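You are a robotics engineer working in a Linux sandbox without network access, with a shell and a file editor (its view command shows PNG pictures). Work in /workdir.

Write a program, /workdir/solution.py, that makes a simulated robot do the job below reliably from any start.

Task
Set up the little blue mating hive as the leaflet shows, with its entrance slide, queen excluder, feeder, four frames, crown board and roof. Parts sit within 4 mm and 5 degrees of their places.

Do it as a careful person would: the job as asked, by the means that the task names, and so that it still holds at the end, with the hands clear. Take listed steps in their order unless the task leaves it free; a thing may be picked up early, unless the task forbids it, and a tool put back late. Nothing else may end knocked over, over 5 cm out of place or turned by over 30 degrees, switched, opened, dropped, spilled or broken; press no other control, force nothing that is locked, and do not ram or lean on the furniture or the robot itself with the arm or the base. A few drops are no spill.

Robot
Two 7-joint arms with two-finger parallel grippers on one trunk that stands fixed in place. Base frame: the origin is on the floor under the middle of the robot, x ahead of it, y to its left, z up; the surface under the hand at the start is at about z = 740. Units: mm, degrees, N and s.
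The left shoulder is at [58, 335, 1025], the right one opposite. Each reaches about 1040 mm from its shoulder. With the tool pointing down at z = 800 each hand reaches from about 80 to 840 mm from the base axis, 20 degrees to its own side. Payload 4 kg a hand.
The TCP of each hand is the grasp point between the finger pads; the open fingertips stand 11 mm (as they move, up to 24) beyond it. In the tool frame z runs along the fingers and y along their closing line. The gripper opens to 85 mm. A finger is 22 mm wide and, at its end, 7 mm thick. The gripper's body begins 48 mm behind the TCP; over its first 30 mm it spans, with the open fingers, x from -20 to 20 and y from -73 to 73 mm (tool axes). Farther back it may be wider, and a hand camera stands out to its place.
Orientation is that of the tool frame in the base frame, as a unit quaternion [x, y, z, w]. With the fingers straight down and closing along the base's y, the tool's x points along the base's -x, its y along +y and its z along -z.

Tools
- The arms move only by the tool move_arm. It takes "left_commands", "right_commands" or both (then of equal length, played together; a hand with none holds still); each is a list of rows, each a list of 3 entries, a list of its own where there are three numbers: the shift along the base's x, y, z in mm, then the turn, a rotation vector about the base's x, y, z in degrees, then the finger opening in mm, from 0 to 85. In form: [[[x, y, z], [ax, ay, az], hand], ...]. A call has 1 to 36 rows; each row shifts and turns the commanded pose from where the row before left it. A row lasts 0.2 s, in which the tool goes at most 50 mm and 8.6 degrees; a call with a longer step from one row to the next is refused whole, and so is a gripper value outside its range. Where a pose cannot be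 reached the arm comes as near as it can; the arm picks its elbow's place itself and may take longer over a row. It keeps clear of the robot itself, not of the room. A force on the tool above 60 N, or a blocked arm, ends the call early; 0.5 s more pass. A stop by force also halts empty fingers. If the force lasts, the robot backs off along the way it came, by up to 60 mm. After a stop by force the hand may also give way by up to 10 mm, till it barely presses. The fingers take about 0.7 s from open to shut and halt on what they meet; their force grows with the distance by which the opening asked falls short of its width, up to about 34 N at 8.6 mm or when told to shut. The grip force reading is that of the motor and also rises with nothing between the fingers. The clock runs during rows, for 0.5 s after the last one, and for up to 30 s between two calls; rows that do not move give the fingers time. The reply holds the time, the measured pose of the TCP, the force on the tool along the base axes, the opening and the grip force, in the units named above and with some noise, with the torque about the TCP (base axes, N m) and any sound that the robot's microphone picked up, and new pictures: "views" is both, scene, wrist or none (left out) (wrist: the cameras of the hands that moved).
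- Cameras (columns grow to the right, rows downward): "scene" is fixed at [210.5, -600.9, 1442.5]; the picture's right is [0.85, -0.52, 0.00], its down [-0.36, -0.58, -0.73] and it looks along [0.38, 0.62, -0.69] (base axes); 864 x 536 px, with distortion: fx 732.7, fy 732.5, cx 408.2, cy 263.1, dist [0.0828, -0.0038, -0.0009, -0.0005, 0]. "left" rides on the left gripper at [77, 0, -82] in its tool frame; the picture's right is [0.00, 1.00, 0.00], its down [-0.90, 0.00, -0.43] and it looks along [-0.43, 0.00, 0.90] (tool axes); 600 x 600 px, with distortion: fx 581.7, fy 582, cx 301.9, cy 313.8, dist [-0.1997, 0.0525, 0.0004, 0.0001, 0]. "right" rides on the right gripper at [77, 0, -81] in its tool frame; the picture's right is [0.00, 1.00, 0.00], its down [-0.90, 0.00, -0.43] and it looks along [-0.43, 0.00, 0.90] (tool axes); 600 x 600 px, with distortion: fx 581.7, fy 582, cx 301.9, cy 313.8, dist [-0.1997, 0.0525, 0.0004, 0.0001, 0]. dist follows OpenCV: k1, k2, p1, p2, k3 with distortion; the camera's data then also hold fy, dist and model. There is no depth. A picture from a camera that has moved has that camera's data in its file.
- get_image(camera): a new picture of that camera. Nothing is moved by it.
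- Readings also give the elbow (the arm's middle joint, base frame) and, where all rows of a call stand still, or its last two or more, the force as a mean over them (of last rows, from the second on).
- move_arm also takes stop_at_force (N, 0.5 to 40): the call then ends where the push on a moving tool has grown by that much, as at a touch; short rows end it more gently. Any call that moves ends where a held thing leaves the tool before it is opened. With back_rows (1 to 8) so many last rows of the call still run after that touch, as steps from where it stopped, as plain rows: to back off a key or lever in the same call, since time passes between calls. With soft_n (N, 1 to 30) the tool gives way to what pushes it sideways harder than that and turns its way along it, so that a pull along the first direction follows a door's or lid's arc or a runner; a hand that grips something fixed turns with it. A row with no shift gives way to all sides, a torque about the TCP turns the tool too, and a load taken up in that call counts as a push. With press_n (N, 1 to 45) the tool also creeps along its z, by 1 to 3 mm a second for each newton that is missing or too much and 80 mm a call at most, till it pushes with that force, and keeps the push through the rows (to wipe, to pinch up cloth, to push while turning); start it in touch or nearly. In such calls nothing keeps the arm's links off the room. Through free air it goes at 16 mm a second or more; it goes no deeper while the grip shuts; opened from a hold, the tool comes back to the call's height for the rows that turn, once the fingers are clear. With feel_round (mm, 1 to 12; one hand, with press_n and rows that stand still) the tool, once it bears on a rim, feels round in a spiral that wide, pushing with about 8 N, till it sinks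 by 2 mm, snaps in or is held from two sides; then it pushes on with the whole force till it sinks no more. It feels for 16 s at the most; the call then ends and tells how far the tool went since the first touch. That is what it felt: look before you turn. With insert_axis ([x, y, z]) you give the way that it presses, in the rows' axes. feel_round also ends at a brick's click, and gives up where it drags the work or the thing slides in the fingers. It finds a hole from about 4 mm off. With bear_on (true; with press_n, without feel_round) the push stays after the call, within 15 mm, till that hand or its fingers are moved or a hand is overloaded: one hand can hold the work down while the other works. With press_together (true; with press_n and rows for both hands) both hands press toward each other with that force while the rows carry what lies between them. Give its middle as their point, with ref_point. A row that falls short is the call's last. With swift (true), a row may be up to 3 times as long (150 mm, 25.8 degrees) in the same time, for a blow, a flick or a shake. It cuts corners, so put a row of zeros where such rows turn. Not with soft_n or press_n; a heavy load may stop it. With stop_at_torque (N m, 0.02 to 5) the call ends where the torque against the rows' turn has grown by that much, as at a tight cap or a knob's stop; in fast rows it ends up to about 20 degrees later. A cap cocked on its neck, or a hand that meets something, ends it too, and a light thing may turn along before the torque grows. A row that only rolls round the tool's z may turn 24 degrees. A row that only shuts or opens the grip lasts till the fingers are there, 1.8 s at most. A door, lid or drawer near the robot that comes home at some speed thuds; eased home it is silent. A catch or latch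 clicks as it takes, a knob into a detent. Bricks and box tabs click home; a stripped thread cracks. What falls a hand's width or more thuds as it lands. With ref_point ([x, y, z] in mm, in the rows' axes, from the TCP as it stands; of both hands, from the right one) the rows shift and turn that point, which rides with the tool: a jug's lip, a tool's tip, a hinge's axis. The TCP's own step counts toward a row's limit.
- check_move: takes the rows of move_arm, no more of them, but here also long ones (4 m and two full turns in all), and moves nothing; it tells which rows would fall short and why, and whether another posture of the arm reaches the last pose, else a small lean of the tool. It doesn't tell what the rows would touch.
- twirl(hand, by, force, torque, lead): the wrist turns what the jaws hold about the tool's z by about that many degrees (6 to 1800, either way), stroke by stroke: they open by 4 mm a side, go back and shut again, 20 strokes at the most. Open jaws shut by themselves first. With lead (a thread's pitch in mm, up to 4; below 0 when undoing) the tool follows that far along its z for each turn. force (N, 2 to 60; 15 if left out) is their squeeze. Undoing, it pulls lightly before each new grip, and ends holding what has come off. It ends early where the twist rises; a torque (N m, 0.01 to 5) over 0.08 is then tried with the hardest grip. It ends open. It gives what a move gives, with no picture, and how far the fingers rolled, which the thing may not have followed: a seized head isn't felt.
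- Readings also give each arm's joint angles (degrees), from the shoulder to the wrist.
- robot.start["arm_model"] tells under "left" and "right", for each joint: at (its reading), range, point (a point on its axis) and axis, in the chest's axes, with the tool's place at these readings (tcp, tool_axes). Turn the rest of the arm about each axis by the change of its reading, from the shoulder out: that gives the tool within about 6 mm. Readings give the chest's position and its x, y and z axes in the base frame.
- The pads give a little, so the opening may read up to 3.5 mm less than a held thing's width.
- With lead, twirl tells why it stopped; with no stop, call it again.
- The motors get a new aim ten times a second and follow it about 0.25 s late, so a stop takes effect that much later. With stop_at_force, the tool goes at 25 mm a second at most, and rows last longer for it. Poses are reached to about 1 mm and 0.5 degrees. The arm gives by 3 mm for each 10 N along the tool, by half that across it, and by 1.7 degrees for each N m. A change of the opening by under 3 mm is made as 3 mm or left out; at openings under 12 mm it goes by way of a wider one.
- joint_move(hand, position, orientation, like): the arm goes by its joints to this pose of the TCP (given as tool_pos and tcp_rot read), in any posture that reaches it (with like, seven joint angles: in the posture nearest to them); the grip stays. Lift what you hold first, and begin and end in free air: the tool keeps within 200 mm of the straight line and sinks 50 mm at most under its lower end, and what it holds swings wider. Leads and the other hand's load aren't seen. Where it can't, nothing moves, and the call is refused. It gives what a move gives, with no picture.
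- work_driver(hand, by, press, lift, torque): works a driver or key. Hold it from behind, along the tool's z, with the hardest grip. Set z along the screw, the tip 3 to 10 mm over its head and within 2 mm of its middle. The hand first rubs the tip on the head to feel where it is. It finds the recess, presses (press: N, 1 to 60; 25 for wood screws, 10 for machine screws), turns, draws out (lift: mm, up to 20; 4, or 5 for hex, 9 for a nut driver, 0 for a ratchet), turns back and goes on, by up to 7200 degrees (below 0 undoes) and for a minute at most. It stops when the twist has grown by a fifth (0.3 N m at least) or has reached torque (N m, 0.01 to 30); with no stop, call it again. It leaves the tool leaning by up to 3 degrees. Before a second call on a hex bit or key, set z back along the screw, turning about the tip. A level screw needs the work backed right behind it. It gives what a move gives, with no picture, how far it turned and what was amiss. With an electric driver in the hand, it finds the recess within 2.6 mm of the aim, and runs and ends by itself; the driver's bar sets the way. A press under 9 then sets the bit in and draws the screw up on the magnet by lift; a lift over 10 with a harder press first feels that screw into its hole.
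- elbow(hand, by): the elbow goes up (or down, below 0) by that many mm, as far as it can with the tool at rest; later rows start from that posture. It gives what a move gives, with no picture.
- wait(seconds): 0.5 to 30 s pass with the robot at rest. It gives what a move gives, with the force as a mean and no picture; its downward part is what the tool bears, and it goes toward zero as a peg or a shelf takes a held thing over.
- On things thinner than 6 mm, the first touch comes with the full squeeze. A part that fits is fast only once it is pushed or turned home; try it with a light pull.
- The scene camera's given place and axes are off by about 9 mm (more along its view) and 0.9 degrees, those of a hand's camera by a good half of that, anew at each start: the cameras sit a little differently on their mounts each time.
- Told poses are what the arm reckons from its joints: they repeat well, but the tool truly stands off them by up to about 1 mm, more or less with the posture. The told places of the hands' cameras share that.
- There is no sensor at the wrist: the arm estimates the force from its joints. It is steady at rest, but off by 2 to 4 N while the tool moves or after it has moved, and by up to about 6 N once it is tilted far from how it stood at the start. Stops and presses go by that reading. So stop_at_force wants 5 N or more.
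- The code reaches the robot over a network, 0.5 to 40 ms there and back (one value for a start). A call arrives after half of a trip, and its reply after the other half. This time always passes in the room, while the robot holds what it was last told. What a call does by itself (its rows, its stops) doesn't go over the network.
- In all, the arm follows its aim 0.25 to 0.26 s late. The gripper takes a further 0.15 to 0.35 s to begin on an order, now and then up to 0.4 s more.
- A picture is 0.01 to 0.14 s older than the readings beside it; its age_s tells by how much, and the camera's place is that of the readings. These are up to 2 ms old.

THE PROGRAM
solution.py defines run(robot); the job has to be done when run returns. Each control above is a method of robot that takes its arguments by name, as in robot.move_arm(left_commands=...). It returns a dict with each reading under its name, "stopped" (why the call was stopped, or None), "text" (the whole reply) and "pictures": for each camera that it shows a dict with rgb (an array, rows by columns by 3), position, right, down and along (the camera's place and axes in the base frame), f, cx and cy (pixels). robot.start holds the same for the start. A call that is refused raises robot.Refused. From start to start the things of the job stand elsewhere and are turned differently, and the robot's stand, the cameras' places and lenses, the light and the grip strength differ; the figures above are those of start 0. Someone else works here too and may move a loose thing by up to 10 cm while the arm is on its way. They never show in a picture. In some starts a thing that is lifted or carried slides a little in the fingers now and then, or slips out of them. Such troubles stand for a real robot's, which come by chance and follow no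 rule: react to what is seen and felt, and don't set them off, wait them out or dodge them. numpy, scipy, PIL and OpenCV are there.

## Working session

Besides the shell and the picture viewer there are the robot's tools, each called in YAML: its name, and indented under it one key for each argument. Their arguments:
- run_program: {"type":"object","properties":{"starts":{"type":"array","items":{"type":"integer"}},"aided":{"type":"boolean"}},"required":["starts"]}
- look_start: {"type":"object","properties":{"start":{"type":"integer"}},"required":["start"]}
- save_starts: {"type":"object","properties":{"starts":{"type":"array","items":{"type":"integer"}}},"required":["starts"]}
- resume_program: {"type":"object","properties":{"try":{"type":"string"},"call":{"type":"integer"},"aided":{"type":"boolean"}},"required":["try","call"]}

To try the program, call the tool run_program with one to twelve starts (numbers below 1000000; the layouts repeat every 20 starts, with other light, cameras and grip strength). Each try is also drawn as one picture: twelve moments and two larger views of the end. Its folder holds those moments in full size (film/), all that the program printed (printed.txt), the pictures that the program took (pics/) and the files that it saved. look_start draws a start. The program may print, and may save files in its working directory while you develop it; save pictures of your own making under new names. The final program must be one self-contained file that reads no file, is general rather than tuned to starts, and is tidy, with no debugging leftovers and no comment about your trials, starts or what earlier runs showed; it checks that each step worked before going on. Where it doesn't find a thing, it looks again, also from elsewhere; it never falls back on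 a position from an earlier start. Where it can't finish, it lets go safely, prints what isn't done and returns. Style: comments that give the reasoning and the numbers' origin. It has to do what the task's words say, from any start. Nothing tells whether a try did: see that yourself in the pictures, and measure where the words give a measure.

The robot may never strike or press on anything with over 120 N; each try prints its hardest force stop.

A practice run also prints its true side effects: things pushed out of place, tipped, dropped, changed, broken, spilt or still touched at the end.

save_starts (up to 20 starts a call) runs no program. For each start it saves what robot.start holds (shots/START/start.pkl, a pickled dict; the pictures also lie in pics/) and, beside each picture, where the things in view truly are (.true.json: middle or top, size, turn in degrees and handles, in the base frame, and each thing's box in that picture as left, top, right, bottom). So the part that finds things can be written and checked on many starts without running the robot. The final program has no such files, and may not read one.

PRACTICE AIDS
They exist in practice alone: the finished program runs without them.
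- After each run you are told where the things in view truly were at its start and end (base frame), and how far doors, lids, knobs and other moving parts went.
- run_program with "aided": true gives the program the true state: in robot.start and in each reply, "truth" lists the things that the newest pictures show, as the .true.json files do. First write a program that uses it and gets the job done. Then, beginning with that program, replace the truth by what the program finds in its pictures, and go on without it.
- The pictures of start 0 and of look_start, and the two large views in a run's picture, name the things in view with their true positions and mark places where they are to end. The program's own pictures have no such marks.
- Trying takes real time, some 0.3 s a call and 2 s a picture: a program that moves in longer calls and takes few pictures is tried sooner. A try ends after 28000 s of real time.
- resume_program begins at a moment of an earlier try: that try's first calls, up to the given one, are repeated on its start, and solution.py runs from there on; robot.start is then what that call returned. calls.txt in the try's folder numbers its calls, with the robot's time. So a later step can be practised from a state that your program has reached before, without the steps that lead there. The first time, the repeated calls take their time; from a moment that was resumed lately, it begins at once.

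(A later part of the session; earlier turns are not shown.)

```bash
cd /workdir && ls && wc -l src/*.py solution.py && cat dev/build.sh && cat src/f_job.py
```

```text
__pycache__
dev
pics
runs
shots
solution.py
src
start0
tmp
   129 src/a_base.py
   257 src/b_shapes.py
   389 src/c_view.py
   186 src/d_arm.py
   305 src/e_bench.py
   602 src/f_job.py
  1988 solution.py
  3856 total
#!/bin/bash
# build.sh [dev main file]: with a file, appends the logging harness and that file
cd /workdir
cat src/[a-z]_*.py > solution.py
if [ -n "$1" ]; then cat dev/harness.py >> solution.py; [ "$1" != "-" ] && cat "$1" >> solution.py; cat dev/harness_end.py >> solution.py; fi
python3 -m py_compile solution.py && wc -l solution.py


# ---------------------------------------------------------------- the job

STAND_OFF = 50.0    # from this far back along its fingers a hand has its last look at a thing


def wedges(grip):
    """An excluder that lies flat can only be taken by its edges, 1 mm wider than the open fingers."""
    return grip.width > grip.opening


@functools.lru_cache(maxsize=None)
def fits(shape, number):
    """Whether the open hand can reach this grip on the bare thing."""
    grip = GRIPS[shape][number]
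    return wedges(grip) or all(
        clearance(hand_shape(grip.opening), backed(grip.tool, back), [(shape, np.eye(4))]) > 1.5
        for back in (-0.5, 15, 30))


def lies_flat(part):
    return part.shape in (EXCLUDER, FRAME) and abs(part.pose[2, 0]) > 0.95


def tool_lean(tool):
    return 180 - lean_of(tool)


class Job(Bench):
    """Picks the parts up, passes them to the other hand where needed, and sets them in."""

    # ------------------------------------------------------------ choosing grips

    def grips_on(self, thing, pose, arms):
        """(arm, grip) for a thing at a pose, the best first: upright and well within reach."""
        ranked = []
        for arm, (number, grip) in itertools.product(arms, enumerate(GRIPS[thing.shape])):
            tool = pose @ grip.tool
            if tool_lean(tool) < 66:
                spare = arm.spare(tool, backed(tool, STAND_OFF), lifted(tool, 40))
                if spare > 3:
                    cost = (grip.cost + tool_lean(tool) / 2 + max(0, 25 - spare)
                            + norm(tool[:2, 3] - arm.shoulder[:2]) / 25
                            + sum(25 for bad in thing.failed if np.less(gap(tool, bad), (12, 25)).all()))
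                    ranked.append((cost, number, arm))
        for _, number, arm in sorted(ranked, key=lambda r: r[0]):
            if fits(thing.shape, number):
                yield arm, GRIPS[thing.shape][number]

    def can_pick(self, arm, thing, grip, margin):
        tool = thing.pose @ grip.tool
        low = apply(thing.pose, thing.shape.corners)[:, 2].min()
        return (arm.spare(lifted(tool, max(0, self.top() - low) * (thing is not self.hive))) > 2
                and self.room(tool, round(grip.width), thing) > min(margin, 1.2)
                and self.room(tool, grip.opening, thing) > min(margin, 2)
                and all(self.room(backed(tool, back), grip.opening, thing) > margin
                        for back in (6, 20, STAND_OFF)))

    def release_height(self, part, tool, width):
        """How far over its seat a part is let go by a tool that would end at this pose, or None.

        A finger would wedge between a frame and its neighbour or the end wall. So a frame is let
        go once its lugs are in their notches, 11 mm deep, and then pressed home from above.
        """
        if part.shape is FRAME:
            return next((up for up in range(12) if self.room(lifted(tool, up), round(width) + 5, part) > 0.3), None)
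        return 0 if min(self.room(lifted(tool, up), round(width), part) for up in (0, 20)) > -1 else None

    def seat_for(self, arm, part, tool, width):
        """The seat to which an arm can bring a part that it holds with this tool pose, or None."""
        best, most = None, 2
        for seat in part.seats(self.hive.pose):
            spare = arm.spare(*[pose @ tool for pose in (seat, *part.lining_up(self.hive.pose, seat))])
            if spare > 10 and arm.load is part and gap(seat, part.pose)[1] < 90:
                spare += 100    # no need to turn it round
            if spare > most and tool_lean(seat @ tool) < 66 and self.release_height(part, seat @ tool, width) is not None:
                best, most = seat, spare
        return best

    def seating_grips(self, arm, part):
        """The grips with which an arm can set a part in, the best first."""
        choices = joined(self.grips_on(part, seat, [arm]) for seat in part.seats(self.hive.pose))
        return [grip for _, grip in choices if self.seat_for(arm, part, grip.tool, grip.width) is not None]

    def meeting(self, giver, part, held, grips):
        """Where the other hand can take a held part over, and with which of the grips; or None."""
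        taker, tool = giver.other, held.tool
        holding = [(hand_shape(round(held.width)), tool), (hand_shape(held.opening), tool)]
        # Not over the open hive, out of which a dropped part is hard to get.
        spots = self.open_spots()
        spots = spots[(np.abs(spots[:, 1] - self.hive.pose[1, 3] + 120) < 220)
                      & (box_distance(apply(inv(self.hive.pose), np.c_[spots, np.full(len(spots), BOARD + 50)]),
                                      HIVE.boxes + (-25, 25)) > 25)
                      & (spots[:, 0] < self.hive.pose[0, 3] + 20)]
        costs = self.crowding(part, spots) / 4
        for grip in grips:
            # The two wrists need at least 55 degrees between them.
            if tool[:3, 2] @ grip.tool[:3, 2] > 0.57 or any(
                    clearance(hand_shape(grip.opening), backed(grip.tool, back), holding) < 5
                    for back in (0, 20, STAND_OFF)):
                continue
            # The hands meet like a V, each from its own side.
            down, across = tool[:3, 2] + grip.tool[:3, 2], tool[:3, 2] - grip.tool[:3, 2]
            vee = tool_pose((0, 0, 0), -Z, -giver.sign * Y) @ inv(
                tool_pose(grip.tool[:3, 3], down + 1e-3 * X, across))
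            ranked, random = [], np.random.default_rng(0)
            for spot in random.integers(len(spots), size=600):
                place = np.r_[spots[spot], TABLE + random.uniform(130, 290)]
                pose = nudge(np.r_[place, random.uniform(-1, 1, 3) * (25, 40, 60)]) @ vee
                spare = min(giver.spare(pose @ tool, backed(pose @ tool, STAND_OFF)),
                            taker.spare(pose @ grip.tool, backed(pose @ grip.tool, STAND_OFF)))
                if spare > 8:
                    ranked.append((costs[spot] + place[2] / 8 - min(spare, 25), pose))
            for _, pose in sorted(ranked, key=lambda r: r[0]):
                if (self.room(pose @ tool, 52, part) > 25 and self.room(pose @ grip.tool, 52, part) > 25
                        and clearance(part.shape, pose, self.scene(part)) > 25):
                    return pose, grip
        return None

    def choose_grip(self, part, *margins):
        """The best (arm, grip) for a part, or None; one with no change of hands comes first."""
        choices = list(self.grips_on(part, part.pose, self.arms))
        seating_grips = functools.lru_cache()(self.seating_grips)
        for margin in margins:
            for arm, grip in choices:
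                if (self.seat_for(arm, part, grip.tool, grip.width) is not None
                        and self.can_pick(arm, part, grip, margin)):
                    return arm, grip
            for arm, grip in choices:
                if (self.can_pick(arm, part, grip, margin)
                        and self.meeting(arm, part, grip, seating_grips(arm.other, part))):
                    return arm, grip
        return None

    def choose_frame(self, part):
        """The frames are alike: for a seat take one that is in it or in the way, else any free one."""
        def rank(frame):
            free = any(self.can_pick(arm, frame, grip, 1.5)
                       for arm, grip in self.grips_on(frame, frame.pose, self.arms))
            return (not part.is_home(self.hive.pose, frame.pose), not free,
                    norm(frame.pose[:2, 3] - self.hive.pose[:2, 3]) > 130, lean_of(frame.pose) < 10)

        best = min((frame for frame in self.frames if not frame.seated), key=rank)
        part.pose, best.pose = best.pose, part.pose
        part.seated = part.is_home(self.hive.pose, part.pose)

    def strokes(self, part, way, length):
        """Poses from and to which shut fingers can shift a part, were nothing else in the way.

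        They push at its side or, if it lies flat, drag it from above.
        """
        hand, itself = hand_shape(0), [(part.shape, part.pose)]
        centre = apply(part.pose, part.shape.skin.mean(0))
        low = apply(part.pose, part.shape.corners)[:, 2].min()

        def clear_of_it(tool, away):
            return next(d for d in range(0, 200, 2) if clearance(hand, shift(d * away) @ tool, itself) > 1)

        for lean, roll in itertools.product((0, 20, -20), (90, -90, 0, 180)):
            tool = turn(np.cross(way, Z), lean) @ tool_pose((0, 0, 0), -Z, way) @ turn(Z, roll)
            tips = apply(tool, hand.corners)[:, 2].min()
            tool[:3, 3] = (*(centre - fingertip(0) * tool[:3, 2])[:2], low + 3 - tips)
            if lies_flat(part):
                for under in (tool, shift(28 * way) @ tool):
                    start = lifted(under, clear_of_it(under, Z))
                    yield start, shift(length * way) @ start
            else:
                for inside in (tool, lifted(tool, 8)):
                    back = clear_of_it(inside, -way)
                    # The fingers must meet a side of the part, not ride up a flat slope.
                    if back and back - clear_of_it(lifted(inside, 4), -way) <= 4:
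                        yield shift(-(back + 4) * way) @ inside, shift((length - back) * way) @ inside

    def pusher(self, part, way, length):
        """An arm and a stroke of its fingers that shifts a part so far, or None."""
        for start, end in self.strokes(part, way, length):
            poses = [backed(start, STAND_OFF), backed(start, 20), backed(end, 20),
                     *(between(start, end, t) for t in np.linspace(0, 1, 5))]
            if all(self.room(pose, 0, part) > 2 for pose in poses):
                for arm in self.arms[::1 if start[1, 3] > 0 else -1]:
                    if arm.spare(*poses, arm.over(start, self.top())) > 5:
                        return arm, start, end
        return None

    def choose_push(self, part, anyhow):
        """The push that brings a part most into the open, or None. If anyhow, it need not gain."""
        centre, others = apply(part.pose, part.shape.middle), self.scene(part)
        # Raised by 4 mm, the part is clear of what it lies on, but not of a board's edge.
        free = lifted(part.pose, 4)
        least = min(clearance(part.shape, free, others), 2) - 1.5
        spots = self.open_spots()
        low, high = np.minimum(spots.min(0) - (25, 0), centre[:2]), np.maximum(spots.max(0) + (25, 0), centre[:2])
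        ranked = []
        for heading in range(0, 360, 15):
            way = turn(Z, heading)[:3, 0]
            for length in range(10, 130, 10):
                end = (centre + length * way)[:2]
                if ((end < low) | (end > high)).any() or clearance(
                        part.shape, shift(length * way) @ free, others) < least:
                    break
                ranked.append((self.crowding(part, [end])[0] + abs(length - 60 * anyhow) / 12, way, length))
        now = self.crowding(part, [centre])[0]
        pushes = (self.pusher(part, way, length)
                  for cost, way, length in sorted(ranked, key=lambda r: r[0]) if cost < now or anyhow)
        return next(filter(None, pushes), None)

    # ------------------------------------------------------------ gripping and letting go

    def wedge_on(self, arm, tool):
        """One finger goes down beside the excluder and nudges it; the other is then pressed down
        over its far edge, and the pads give. The arm yields 3 mm for each 10 N."""
        tip = shift(0, 42.5, fingertip(85))
        steps = [tool @ shift(0, aside, down) @ tip @ turn(X, roll) @ inv(tip) for aside, down, roll in (
            (3, -10, 4), (3, 2.2, 4), (-3, 2.2, 4), (-3, 2.2, 0), (-3, 9, 0), (-3, 2.7, 0))]
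        stopped = arm.feel_to(steps[0])
        if not stopped:
            arm.feel_to(steps[1], step=2)
            arm.move(*steps[1:], step=1.5, swing=1)
        return stopped

    def shut_on(self, arm, thing, grip):
        """From the stand-off: go in, shut the fingers and check the width that they hold."""
        tool = thing.pose @ grip.tool
        arm.settle(backed(tool, STAND_OFF))
        arm.move(backed(tool, 32), step=10)
        stopped = self.wedge_on(arm, tool) if wedges(grip) else arm.feel_to(tool, step=5)
        if not stopped or gap(arm.pose, tool)[0] < 3:
            arm.grip(0)
            if arm.holds(grip.width) and arm.opening < grip.width + 3.5:
                # The fingers have pushed the thing to the middle between them.
                thing.in_hand = inv(grip.tool)
                thing.grip, arm.load = grip, thing
                return
            stopped = f'the fingers hold {arm.opening} mm'
            arm.grip(grip.opening)
        thing.failed.append(tool)
        arm.move(backed(arm.pose, STAND_OFF), step=15)
        raise Trouble(f'the grip on the {thing.name} failed: {stopped}')

    def pick(self, arm, thing, grip):
        arm.jaw = grip.opening if arm.pose[2, 3] > self.top() + 25 else arm.jaw
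        self.go(arm, backed(thing.pose @ grip.tool, STAND_OFF))
        if abs(arm.opening - grip.opening) > 3:
            arm.grip(grip.opening)
        self.last_look(arm, thing)
        self.shut_on(arm, thing, grip)

    def take(self, arm, part, grip):
        self.pick(arm, part, grip)
        # Straight up out of a rack, which is 20 mm deep.
        stopped = arm.move(lifted(arm.pose, 30), step=8)
        if stopped:
            raise Trouble(f'lifting the {part.name} failed: {stopped}')
        self.check_hold(arm)

    def last_look(self, arm, thing):
        """Someone may have moved the thing while the hand was on its way."""
        # One picture tells little about height and lean, so these stay nearly as they were.
        spread = (4, 4, 0.3, 0.1, 0.1, 3) if lean_of(thing.pose) < 5 else (1.5, 1.5, 1.5, 1, 1, 1)
        if not self.follow(thing, [arm.view()], spread):
            raise Trouble(f'the {thing.name} is not where it was')

    def push(self, part, arm, start, end):
        arm.grip(0)
        self.go(arm, backed(start, STAND_OFF))
        self.last_look(arm, part)
        if lies_flat(part):
            arm.feel_to(lifted(start, -5), step=5)
            arm.move(end @ inv(start) @ arm.pose, step=5, press_n=6)
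        elif not arm.feel_to(start, step=5):
            arm.feel_to(end, step=5)
        arm.move(lifted(between(arm.pose, start, 0.03), 6), backed(arm.pose, STAND_OFF), step=12)
< truncated lines 298-319 >

    def hand_over(self, giver, part):
        taker, held = giver.other, part.grip._replace(tool=inv(part.in_hand))
        plan = self.meeting(giver, part, held, self.seating_grips(taker, part))
        if not plan:
            raise Trouble(f'the {part.name} cannot be passed to the other hand')
        pose, grip = plan
        self.go(giver, pose @ inv(part.in_hand))
        taker.jaw = grip.opening
        self.go(taker, backed(part.pose @ grip.tool, STAND_OFF))
        self.see_in_hand(giver, part, [taker.view(), giver.view()])
        self.shut_on(taker, part, grip)
        self.let_go(giver, held.opening)
        self.check_hold(taker)
        return taker

    # ------------------------------------------------------------ setting a part in

    def watch(self, arm, part, seat):
        """Let the other hand look along the hive at the place where this one works."""
        hive, other = self.hive.pose, arm.other
        poses = [seat, *part.lining_up(hive, seat)]
        avoid = [(hand_shape(50), pose @ inv(part.in_hand)) for pose in poses]
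        avoid += [(part.shape, pose) for pose in poses]
        point = apply(hive, (part.seat[0, 3] / 2, part.seat[1, 3], RIM + 20))
        self.take_viewpoint(other, point, 320, other.sign * 110, 50, avoid)

    def measure(self, arm, part):
        """See how a held part stands to the hive. False if the hive was found elsewhere."""
        self.check_hold(arm)
        views = [arm.view(), arm.other.view()]
        if not self.see_hive(views):
            return False
        self.see_in_hand(arm, part, views)
        return True

    def line_up(self, arm, part, stage):
        """Bring a held part to one of its leads by sight, and return its seat."""
        for _ in range(5):
            still_there = self.measure(arm, part)
            seat = self.seat_for(arm, part, inv(part.in_hand), part.grip.width)
            if not still_there or seat is None:
                return None
            goal = part.lining_up(self.hive.pose, seat)[stage]
            distance, angle = gap(part.pose, goal)
            if distance > 15 or angle > 10:
                self.go(arm, goal @ inv(part.in_hand))
            arm.settle(goal @ inv(part.in_hand))
            if distance < 4 and angle < 2.5:
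                return seat
        raise Trouble(f'the {part.name} could not be lined up')

    def press_frame(self, arm, seat):
        """Let a frame go into its notches, and level it there with the shut fingers."""
        frame, arm.load = arm.load, None
        top = apply(seat, (0, 0, 89))
        tool = tool_pose(top + fingertip(0) * Z, -Z, np.cross(arm.pose[:3, 1], -Z))
        arm.grip(frame.grip.width + 5)
        arm.move(backed(arm.pose, 15), lifted(tool, 15), step=8)
        arm.grip(0)
        arm.feel_to(lifted(tool, -3))
        frame.pose = seat

    def set_in(self, arm, part):
        """Line a held part up, lower it until it bears on its seat, and let go."""
        for _ in range(4):
            seat = self.seat_for(arm, part, inv(part.in_hand), part.grip.width)
            if seat is None:
                raise Trouble(f'the {arm.side} arm cannot reach the seat of the {part.name}')
            for stage in range(len(part.lead)):
                tool = part.lining_up(self.hive.pose, seat)[stage] @ inv(part.in_hand)
                if stage == 0:
                    self.go(arm, tool)
                    self.watch(arm, part, seat)
                else:
                    arm.feel_to(tool, step=5)
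                seat = self.line_up(arm, part, stage)
                if seat is None:
                    break
            else:
                height, hand = part.lead[-1][2], inv(part.in_hand)
                arm.settle(lifted(seat, height) @ hand)
                above = self.release_height(part, seat @ hand, part.grip.width)
                stopped = arm.feel_to(lifted(seat, above or -2) @ hand)
                self.check_hold(arm)
                if part.pose[2, 3] - seat[2, 3] < above + 2.5:
                    if part.shape is FRAME:
                        self.press_frame(arm, seat)
                    self.let_go(arm, arm.jaw if part.shape is FRAME else part.grip.width + 16)
                    return
                print(f'The {part.name} did not go home: {stopped}')
                arm.move(lifted(seat, height) @ hand, step=8)
        raise Trouble(f'the {part.name} would not go in')

    def check_seat(self, part, views=()):
        """Note whether a part is seen in its seat."""
        if not (views and self.see_hive(views) and self.follow(part, views, (3, 3, 5, 3, 3, 3))):
            self.take_stock(part)
        part.seated = part.is_home(self.hive.pose, part.pose)
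        if part is self.crown:
            self.hive.shape = COVERED_HIVE if part.seated else HIVE

    def review(self):
        """Make sure that the topmost parts in the hive are still in their seats."""
        point = self.hive.pose[:3, 3] + RIM * Z
        views = self.look(self.nearer_arm(point), point, 300, *STEEP_VIEWS)
        for part in [self.crown] if self.crown.seated else self.frames:
            if part.seated:
                self.hive.shape = HIVE
                self.check_seat(part, views)

    def loosen(self, part, anyhow=False):
        """Bring a part into the open, by any grip or else by a push. False if neither is possible."""
        for arm, grip in self.grips_on(part, part.pose, self.arms):
            if not wedges(grip) and self.can_pick(arm, part, grip, 1.5):
                self.take(arm, part, grip)
                self.set_aside(arm)
                break
        else:
            push = self.choose_push(part, anyhow) if lean_of(part.pose) > 20 else None
            if not push:
                return False
            self.push(part, *push)
        self.find(part)
        return True

    def fetch(self, part):
        """Pick a part up and return the arm; None if something had to be moved first."""
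        choice = self.choose_grip(part, 4, 1.5)
        if not choice and self.loosen(part):
            return None
        # As a last resort the fingers may graze something: they give, and a touch stops them.
        choice = choice or self.choose_grip(part, -2)
        if choice:
            self.take(choice[0], part, choice[1])
            return choice[0]
        near = [other for other in self.parts if other is not part and not other.seated
                and clearance(other.shape, other.pose, [(part.shape, part.pose)]) < 40]
        if any(self.loosen(other) for other in near) or self.loosen(part, anyhow=True):
            return None
        raise Trouble(f'no grip was found for the {part.name}')

    def fit(self, part):
        """One go at setting a part in, from the table or from the hand that still holds it."""
        arm = self.holder(part)
        if not arm and part in self.frames:
            self.choose_frame(part)
        if not arm and not part.seated:
            arm = self.fetch(part)
        if arm:
            if self.seat_for(arm, part, inv(part.in_hand), part.grip.width) is None:
                arm = self.hand_over(arm, part)
            self.set_in(arm, part)
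            self.check_seat(part, [arm.view(), arm.other.view()])

    # ------------------------------------------------------------ turning the hive

    def work_place(self):
        """Between the boards, with the entrance toward the robot.

        There is table in front of it, to catch a dropped slide, as far as the arms' reach allows.
        """
        right, left = self.fittings_board.pose, self.parts_board.pose
        x, y = np.clip(right[0, 3] - 15, 470, 585), (right[1, 3] + left[1, 3]) / 2
        others = self.scene(self.hive)
        places = [flat(x + back, y + aside, TABLE, -90)
                  for back in (-60, -30, 0, 30, 60) for aside in range(-40, 41, 10)]
        return max(places, key=lambda place: min(clearance(HIVE, place, others[:2]), 12) * 3
                   + min(clearance(ROOF, lifted(place, 60), others[2:]), 30)
                   - abs(place[0, 3] - x) / 8 - abs(place[1, 3] - y / 2) / 20)

    def carrying(self, goal):
        """An arm, a grip and the hive's poses on a way to the goal, as low as the things allow."""
        start, others = self.hive.pose, self.scene(self.hive)
        angle = wrap(yaw_of(goal) - yaw_of(start))
        middle = (self.fittings_board.pose[:3, 3] + self.parts_board.pose[:3, 3]) / 2
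        pivots = [goal[:2, 3], start[:2, 3], middle[:2], middle[:2] - (60, 0)]
        choices = [choice for choice in self.grips_on(self.hive, start, self.arms)
                   if self.can_pick(choice[0], self.hive, choice[1], 4)]
        for height, pivot, swing in itertools.product(
                (20, 50, 118), pivots, (angle, angle - 360 * np.sign(angle))):
            corners = [(*start[:2, 3], 0), (*pivot, 0), (*pivot, swing), (*goal[:2, 3], swing)]
            way = [flat(x, y, TABLE + height, yaw_of(start) + turned)
                   for a, b in zip(corners, corners[1:]) if a != b for x, y, turned in
                   np.linspace(a, b, 2 + int(max(norm(np.subtract(a, b)[:2]) / 20, abs(a[2] - b[2]) / 6)))]
            # It may start close to something, but must not come closer than that.
            least = min(8, clearance(HIVE, way[0], others) - 1)
            if all(clearance(HIVE, pose, others) > least for pose in way):
                for arm, grip in choices:
                    joints, spare = zip(*[arm.posture(pose @ grip.tool) for pose in way])
                    if min(spare) > 3 and np.abs(np.diff(joints, axis=0)).max() < 30:
                        return arm, grip, way
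        raise Trouble('no way was found to turn the hive round')

    def turn_hive(self):
        """Stand the hive where both hands reach it well, with its entrance in view."""
        goal = self.work_place()
        distance, angle = gap(self.hive.pose, goal)
        self.hive.seated = distance < 30 and angle < 15 and lean_of(self.hive.pose) < 1
        if self.hive.seated:
            return
        arm, grip, way = self.carrying(goal)
        self.pick(arm, self.hive, grip)
        stopped = arm.move(*[pose @ grip.tool for pose in way], step=12, swing=6)
        self.check_hold(arm)
        if stopped:
            raise Trouble(f'carrying the hive failed: {stopped}')
        self.put_down(arm)
        self.hive.pose = flat(*self.hive.pose[:2, 3], TABLE, yaw_of(self.hive.pose))
        if not self.confirm(self.hive):
            self.find(self.hive)

    # ------------------------------------------------------------ the whole job

    def put_down(self, arm):
        """Lower a load until it bears on something, and let go."""
        thing = arm.load
        low = apply(thing.pose, thing.shape.corners)[:, 2].min()
        arm.feel_to(lifted(arm.pose, TABLE - 1 - low))
        self.let_go(arm, thing.grip.opening)

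    def set_aside(self, arm):
        """Put a part down on a free spot near by. Chance has a say, so that two goes differ."""
        part, spots = arm.load, self.open_spots()
        centre = apply(part.pose, part.shape.middle)
        height = BOARD + 10 + centre[2] - apply(part.pose, part.shape.corners)[:, 2].min()
        costs = self.crowding(part, spots) + norm(spots - centre[:2], axis=1) / 25
        ranked = [(cost + abs(yaw) / 30 + self.random.uniform(0, 4), (*spot, height, yaw))
                  for cost, spot in zip(costs, spots) for yaw in range(-150, 181, 30)]
        others = self.scene(part, self.fittings_board, self.parts_board)
        for margin, (_, place) in itertools.product((45, 9), sorted(ranked)):
            pose = flat(*place) @ shift(-centre) @ part.pose
            tool = pose @ inv(part.in_hand)
            if (arm.spare(tool, arm.over(tool, self.top())) > 10 and clearance(part.shape, pose, others) > margin
                    and self.room(tool, part.grip.opening, part) > 6
                    and clearance(part.shape, pose, self.scene(part)) > 9):
                self.go(arm, tool)
                break
        self.put_down(arm)

    def holder(self, thing):
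        """The arm that still holds a thing, or None."""
        return next((arm for arm in self.arms if arm.load is thing and arm.holds(thing.grip.width)), None)

    def recover(self, thing, afresh):
        """After trouble: keep the part in the hand unless starting afresh, else see where it lies."""
        missing = [thing]
        for arm in self.arms:
            if not arm.load:
                continue
            missing.append(arm.load)
            if not arm.holds(arm.load.grip.width):
                arm.grip(arm.load.grip.width)
                arm.load = None
            elif arm.load is self.hive:
                self.put_down(arm)
            elif arm.load is not thing or (afresh and not wedges(thing.grip)):
                self.set_aside(arm)
            else:
                arm.move(arm.over(arm.pose, self.top()), step=8, stop_at_force=2 * TOUCH)
        for other in self.things:
            if (other.lost or other in missing) and not self.holder(other):
                self.check_seat(other) if other in self.parts else self.find(other)
        if afresh and thing.seat is not None and thing.seat[2, 3] > 12:
            self.review()

    def set_up(self):
        """Work on the first step that is not done. Every third trouble starts that step afresh."""
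        goes, troubles, troubled = collections.Counter(), collections.Counter(), False
        while thing := next((t for t in [self.hive, *self.parts] if not t.seated), None):
            goes[thing] += 1
            if goes[thing] > 24:
                raise GiveUp(f'the {thing.name} could not be put in its place')
            try:
                if troubled:
                    self.recover(thing, afresh=troubles[thing] % 3 == 0)
                elif thing is self.hive:
                    self.turn_hive()
                else:
                    self.fit(thing)
                troubled = False
            except Trouble as trouble:
                print(f'Trying again: {trouble}')
                troubles[thing], troubled = troubles[thing] + 1, True

    def withdraw(self):
        """Put down what is still held, and take both hands out of the way."""
        for arm in self.arms:
            try:
                if arm.load and self.holder(arm.load):
                    self.put_down(arm) if arm.load is self.hive else self.set_aside(arm)
                self.rest(arm)
            except Trouble as trouble:
                print(f'While withdrawing: {trouble}')
                if arm.load:
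                    self.put_down(arm)


def run(robot):
    job = Job(robot)
    try:
        job.survey()
        job.set_up()
        print('The hive is set up.')
    except (Trouble, GiveUp) as trouble:
        print(f'Stopped: {trouble}. Not in place:', ', '.join(p.name for p in job.parts if not p.seated))
    job.withdraw()
```

```bash
cd /workdir && cat src/e_bench.py
```

```text
# ---------------------------------------------------------------- what is where

# Sets of viewpoints: the side from which the camera looks, and its tilt from the vertical.
STEEP_VIEWS = (90, 25), (0, 0), (-90, 25)
LOW_VIEWS = (-125, 45), (0, 40), (125, 45)


class Thing:
    """A thing on the table, as far as it is known.

    A part has a seat, its pose in the hive. Its lead lists the offsets from the seat at which it
    is lined up by sight on its way in.
    """

    def __init__(self, shape, seat=None, lead=()):
        self.shape, self.name, self.seat, self.lead = shape, shape.name, seat, lead
        self.pose = self.in_hand = self.grip = None
        self.seated, self.lost = False, True
        self.failed = []    # tool poses at which a grip on it has failed

    def seats(self, hive):
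        """Its seats in the base frame: all parts but the slide fit either way round."""
        return [hive @ self.seat @ turn(Z, yaw) for yaw in (0, 180)[:1 if self.shape is SLIDE else 2]]

    def is_home(self, hive, pose):
        """Whether a pose is its seat, well within the 4 mm and 5 degrees allowed."""
        middle = shift(self.shape.middle)
        return any(np.less(gap(pose @ middle, seat @ middle), (3.2, 4)).all() for seat in self.seats(hive))

    def lining_up(self, hive, seat):
        return [shift(hive[:3, :3] @ offset) @ seat for offset in self.lead]


class Bench:
    """The two arms and all things on the table; finds and follows them with the hands' cameras."""

    def __init__(self, robot):
        self.left, self.right = self.arms = Arm(robot, 'left'), Arm(robot, 'right')
        self.left.other, self.right.other = self.right, self.left
        self.hive = Thing(HIVE)
        self.fittings_board, self.parts_board = Thing(FITTINGS_BOARD), Thing(PARTS_BOARD)
        # Each first lead brings the part's foot about 14 mm over what it has to pass. The slide
        # comes down outside the wall and then in over its rails, 40 mm above its seat.
        self.slide = Thing(SLIDE, shift(-45.2, -58.1, 12), [(0, -12, 114), (0, -4, 50)])
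        self.excluder = Thing(EXCLUDER, shift(40.3, 0, 12), [(0, 0, 112)])
        self.feeder = Thing(FEEDER, shift(71.2, 0, 12), [(0, 0, 114)])
        self.frames = [Thing(FRAME, shift(x, 0, 21), [(0, 0, 105)]) for x in (-76, -45, -14, 17)]
        self.crown = Thing(CROWN, shift(0, 0, RIM), [(0, 0, 24)])
        self.roof = Thing(ROOF, shift(0, 0, 98), [(0, 0, 51)])
        self.parts = [self.slide, self.excluder, self.feeder, *self.frames, self.crown, self.roof]
        self.random = np.random.default_rng(0)
        self.things = [self.hive, self.fittings_board, self.parts_board, *self.parts]

    def scene(self, *without):
        """Shape and pose of all known things but these."""
        return [(t.shape, t.pose) for t in self.things if not t.lost and t not in without
                and not (t is self.crown and t.seated)]

    def top(self):
        """A level 13 mm above all that stands on the table."""
        tops = [apply(pose, shape.corners)[:, 2].max()
                for shape, pose in self.scene(self.left.load, self.right.load)]
        return max([TABLE + RIM + 1, *tops]) + 13

    def put_hive(self, pose):
        """Note the hive's pose; the parts in it go along."""
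        for part in self.parts:
            if part.seated:
                part.pose = pose @ inv(self.hive.pose) @ part.pose
        self.hive.pose = pose

    def room(self, tool, opening, *without):
        """How far a hand at this pose stays from the table, the leaflet and the things."""
        hand = hand_shape(opening)
        x, _, z = apply(tool, hand.corners).T
        least = min(z.min() - TABLE, clearance(hand, tool, self.scene(*without)))
        if not self.fittings_board.lost:
            # The leaflet's easel stands behind the boards; it leans back by 30 degrees, 265 high.
            ahead = self.fittings_board.pose[0, 3] + 165 - x
            least = min(least, np.maximum(0.87 * ahead + 0.5 * (z - TABLE), z - TABLE - 265).min())
        return least

    def crowding(self, part, points):
        """By how much the other things reach into the cone that a hand needs over each point."""
        total = 0
        for shape, pose in self.scene(part):
            x, y, height = (apply(pose, shape.wire) - BOARD * Z).T
            needed = np.interp(height, (-3, -2, 5, 45, 80), (0, 36, 48, 62, 75))
            total += np.array([(needed - np.hypot(x - a, y - b)).max(initial=0) for a, b, *_ in points])
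        return total

    def open_spots(self):
        """Spots well inside the table, which ends 40 mm before the boards and 160 beside them."""
        (x, right), (_, left) = self.fittings_board.pose[:2, 3], self.parts_board.pose[:2, 3]
        return np.array(list(itertools.product(np.arange(x - 100, x + 101, 20),
                                               np.arange(right - 190, left + 191, 20))))

    # ------------------------------------------------------------ moving about

    def go(self, arm, goal):
        """Travel to a pose; the other arm makes way first if it is idle and in the way."""
        other = arm.other
        way = [goal, *arm.way_to(goal, self.top())[:0:-2]]
        crossed = arm.sign * (goal[1, 3] - other.pose[1, 3]) < 0
        if not other.load and (
                crossed or min(clearance(arm.shape, pose, [(other.shape, other.pose)]) for pose in way) < 30):
            self.rest(other)
        arm.travel(goal, self.top())

    def rest(self, arm):
        if gap(arm.pose, arm.rest_pose())[0] > 20:
            arm.travel(arm.rest_pose(), self.top())

    def take_viewpoint(self, arm, point, distance, side=None, tilt=0, avoid=()):
        """Bring the camera to the free viewpoint that is nearest to the one asked for.

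        side is the camera's heading from the point; left out, it is on the arm's far side.
        """
        side = arm.heading(point) if side is None else side
        if arm.other.load:
            avoid = [*avoid, (arm.other.shape, arm.other.pose), (arm.other.load.shape, arm.other.load.pose)]
        choices = itertools.product(range(-20, 51, 10), (0, 40, 90), (0, -20, 20, -45, 45))
        for lean, farther, aside in sorted(choices, key=lambda c: abs(c[0]) + c[1] / 4 + abs(c[2]) / 2):
            pose = arm.looking_at(np.asarray(point, float), distance + farther, side + aside, tilt, lean)
            if (arm.spare(pose, arm.over(pose, self.top())) > 5 and self.room(pose, 85) > 25
                    and apply(pose, hand_shape(85).corners)[:, 2].min() > self.top() - 30
                    and clearance(hand_shape(85), pose, avoid) > 35):
                if gap(arm.pose, pose)[0] > 2:
                    arm.jaw = 85.0
                    try:
                        self.go(arm, pose)
                    except Trouble as trouble:
                        print(f'Looking from where the hand got to: {trouble}')
                return True
        return False

    def look(self, arm, point, distance, *angles):
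        """Pictures of a point, one for each (side from the arm's far side, tilt) in reach."""
        other = arm.other
        if other.load and norm(other.pose[:2, 3] - point[:2]) < 300:
            aside = shift(0, point[1] + other.sign * 300 - other.pose[1, 3], 0) @ other.pose
            other.move(other.over(other.pose, self.top()), other.over(aside, self.top()), step=25)
        return [arm.view() for side, tilt in angles or [(0, 0)]
                if self.take_viewpoint(arm, point, distance, arm.heading(point) + side, tilt)]

    def nearer_arm(self, point):
        free = [arm for arm in self.arms if not arm.load]
        return min(free, key=lambda arm: norm(point[:2] - arm.shoulder[:2]))

    # ------------------------------------------------------------ finding things

    def accept(self, thing, pose, shares, expected=False):
        """Take a fitted pose as the thing's if the pictures bear it out and no twin is there.

        Where the thing was expected, good edges or good paint will do: shade and glare spoil either.
        """
        edges, paint = shares
        if expected and (edges > 0.8 or (edges > 0.6 and paint > 0.75)):
            edges = paint = 1
        twins = [t for t in self.frames if t is not thing and not t.lost and thing in self.frames]
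        if (edges < 0.7 or paint < (0.15 if thing.shape in (SLIDE, EXCLUDER) else 0.45)
                or apply(pose, thing.shape.corners)[:, 2].min() < TABLE - 5
                or any(norm((pose - twin.pose)[:3] @ (*FRAME.middle, 1)) < 10 for twin in twins)):
            return False
        thing.lost = False
        if thing is self.hive:
            self.put_hive(flat(*pose[:2, 3], TABLE, yaw_of(pose)) if lean_of(pose) < 1.2 else pose)
        else:
            thing.pose = pose if thing in self.parts else flat(*pose[:2, 3], TABLE, yaw_of(pose))
        return True

    def follow(self, thing, views, spread):
        """Find a thing again within spread of where it is thought to be."""
        if thing.pose is None or not views:
            return False
        return self.accept(thing, *track(thing.shape, views, thing.pose, spread, self.scene(thing)), True)

    def spot(self, thing, views, centre, radius, fallen=False):
        """Search pictures for a thing: as it stands and then, if it may have fallen, lying in any way."""
        shape, blockers, found = thing.shape, self.scene(thing), []
        level = BOARD if thing in self.parts else TABLE
        yaws = (range(0, 180, 5) if thing in self.parts else
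                range(0, 360, 5) if thing is self.hive else range(-120, -59, 3))
        sides = [shape.resting(down, level - 3) for down in shape.stable_sides()]

        def on_level(rests, yaws, paint=shape.paint):
            return trials_on_level(shape, views, rests, yaws, centre, radius, paint)

        lying = on_level(sides, range(0, 360, 10)), FREE
        kinds = [lying if shape is SLIDE else (on_level([shift(0, 0, level)], yaws), STANDING)]
        if fallen:
            kinds.append((trials_in_space(shape, views, centre, radius, blockers), FREE))
            # The slide may hide its tab, and then shows only by its edges.
            kinds.append((on_level(sides, range(0, 360, 10), 'any'), FREE) if shape is SLIDE else lying)
        for trials, stray in kinds if views else ():
            found = sorted(found + search(shape, views, trials, stray, blockers), key=merit, reverse=True)
            if found and found[0][1][0] > 0.85 and self.accept(thing, *found[0]):
                return True
        return any(self.accept(thing, *fit) for fit in found)

    def find(self, thing, near=None):
        """Look for a thing near where it was, then all over the table; end with a close look."""
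        near = np.r_[(apply(thing.pose, thing.shape.middle) if near is None else near)[:2], BOARD + 30]
        grid = [np.array([x, y, BOARD + 30]) for x in (440, 660) for y in (-480, -240, 0, 240, 480)]
        for point, angles in [(near, STEEP_VIEWS), (near, LOW_VIEWS)] + [
                (point, STEEP_VIEWS) for point in sorted(grid, key=lambda p: norm(p - near))]:
            thing.lost = True
            views = self.look(self.nearer_arm(point), point, 400, *angles)
            if (self.follow(thing, views, (10, 10, 10, 8, 8, 8))
                    or self.spot(thing, views, point, 200, thing in self.parts)) and self.confirm(thing):
                return
        raise GiveUp(f'the {thing.name} was not found')

    def confirm(self, thing):
        """Look at a thing closely from two or three sides."""
        point = apply(thing.pose, thing.shape.middle)
        distance = 220 + 0.8 * np.ptp(thing.shape.corners, axis=0).max()
        views = self.look(self.nearer_arm(point), point, distance, (0, 0), (100, 30), (-100, 30))
        return self.follow(thing, views, (5, 5, 5, 4, 4, 4))

    def see_hive(self, views):
        """Update the hive's pose and tie the views to it, which cancels each camera's own error."""
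        if not self.follow(self.hive, views, (8, 8, 1, 0.4, 0.4, 3)):
            before = self.hive.pose
            if not self.spot(self.hive, views, before[:3, 3], 130):
                self.find(self.hive)
            if gap(before, self.hive.pose)[0] > 12:
                return False
        for view in views:
            seen, _ = refine(self.hive.shape, [view], self.hive.pose, (2, 2, 2, 0.4, 0.4, 0.6),
                             self.scene(self.hive))
            view.correction = self.hive.pose @ inv(seen) @ view.correction
        return True

    def take_stock(self, thing):
        """Find a thing that has got away, and the loose parts that it may have knocked."""
        point = np.r_[apply(thing.pose, thing.shape.middle)[:2], BOARD + 30]
        near = [part for part in self.parts if part is not thing and not part.seated
                and box_distance(apply(inv(part.pose), [point]), part.shape.boxes)[0] < 110]
        thing.lost = True
        if near:
            point[:2] = (point[:2] + np.mean([part.pose[:2, 3] for part in near], axis=0)) / 2
            views = self.look(self.nearer_arm(point), point, 400, *STEEP_VIEWS)
            for part in near:
                part.lost = not self.follow(part, views, (4, 4, 2, 3, 3, 3))
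        for part in [thing, *near]:
            if part.lost:
                self.find(part)

    def survey(self):
        """Calibrate both cameras on the hive and find all things."""
        self.rest(self.left)
        if not any(self.sight_hive(np.array([x, y, TABLE + 60]))
                   and self.calibrated(self.right) and self.calibrated(self.left)
                   for x, y in ((560, 0), (480, 100), (600, -150), (680, 100), (450, -100))):
            raise Trouble('the hive was not found')
        self.rest(self.left)

        # The fittings lie to the right of the hive, the crown board and the roof to its left.
        point = np.array([540, self.hive.pose[1, 3] - 300, BOARD])
        if not self.spot(self.fittings_board, self.look(self.right, point, 480), point, 200):
            self.find(self.fittings_board, point)
        board = self.fittings_board.pose
        point = board[:3, 3] + (0, 0, 30)
        views = self.look(self.right, point, 400, (100, 20), (0, 0), (-100, 20))
        racked = [*self.frames, self.excluder]
        for part, rack in zip(racked, RACKS):
            part.pose, part.lost = board @ rack, False
        for part in racked:
            part.lost = not self.follow(part, views, (4, 6, 1, 2, 1, 2))
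        for part in [self.feeder, *(part for part in racked if part.lost), self.slide]:
            if not (self.spot(part, views, point, 230) and (part is not self.slide or self.confirm(part))):
                self.find(part, point)

        point = point + (0, 585, 0)
        views = self.look(self.left, point, 430, (0, 0), (100, 20))
        for thing in (self.roof, self.crown, self.parts_board):
            if not self.spot(thing, views, point, 100 if thing is self.parts_board else 230):
                self.find(thing, point)

    def sight_hive(self, point):
        """A first, rough pose of the hive; its height is left free, as the camera may be off."""
        self.right.mount_error = self.left.mount_error = np.eye(4)
        views = self.look(self.right, point, 430)
        trials = trials_on_level(HIVE, views, [shift(0, 0, TABLE)], range(0, 360, 5), point, 230, 'wood')
        found = [track(HIVE, views, pose, (10, 10, 15, 1, 1, 3))
                 for pose, _ in sorted(search(HIVE, views, trials, STANDING), key=merit)[-3:]]
        pose, (edges, _) = max(found, key=merit, default=(np.eye(4), (0, 0)))
        self.hive.pose, self.hive.lost = flat(*pose[:2, 3], TABLE, yaw_of(pose)), edges < 0.6
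        return not self.hive.lost

    def calibrated(self, arm):
        point = self.hive.pose[:3, 3] + (0, 0, 90)
        # Views from two distances tell a shifted camera from a turned one.
        views = joined(self.look(arm, point, distance, angles) for distance, angles in (
            (330, (115, 25)), (200, (0, 15)), (280, (-115, 25))))
        if len(views) < 2:
            return False
        # The far views come first: in them the hive is found most surely.
        pose = calibrate(arm, views, calibrate(arm, views[::2], self.hive.pose))
        # Only the grooves and the landing board tell the hive's two ends apart.
        ways = [refine(HIVE, views, way) for way in (pose, pose @ turn(Z, 180))]
        return self.accept(self.hive, *max(ways, key=merit))
```

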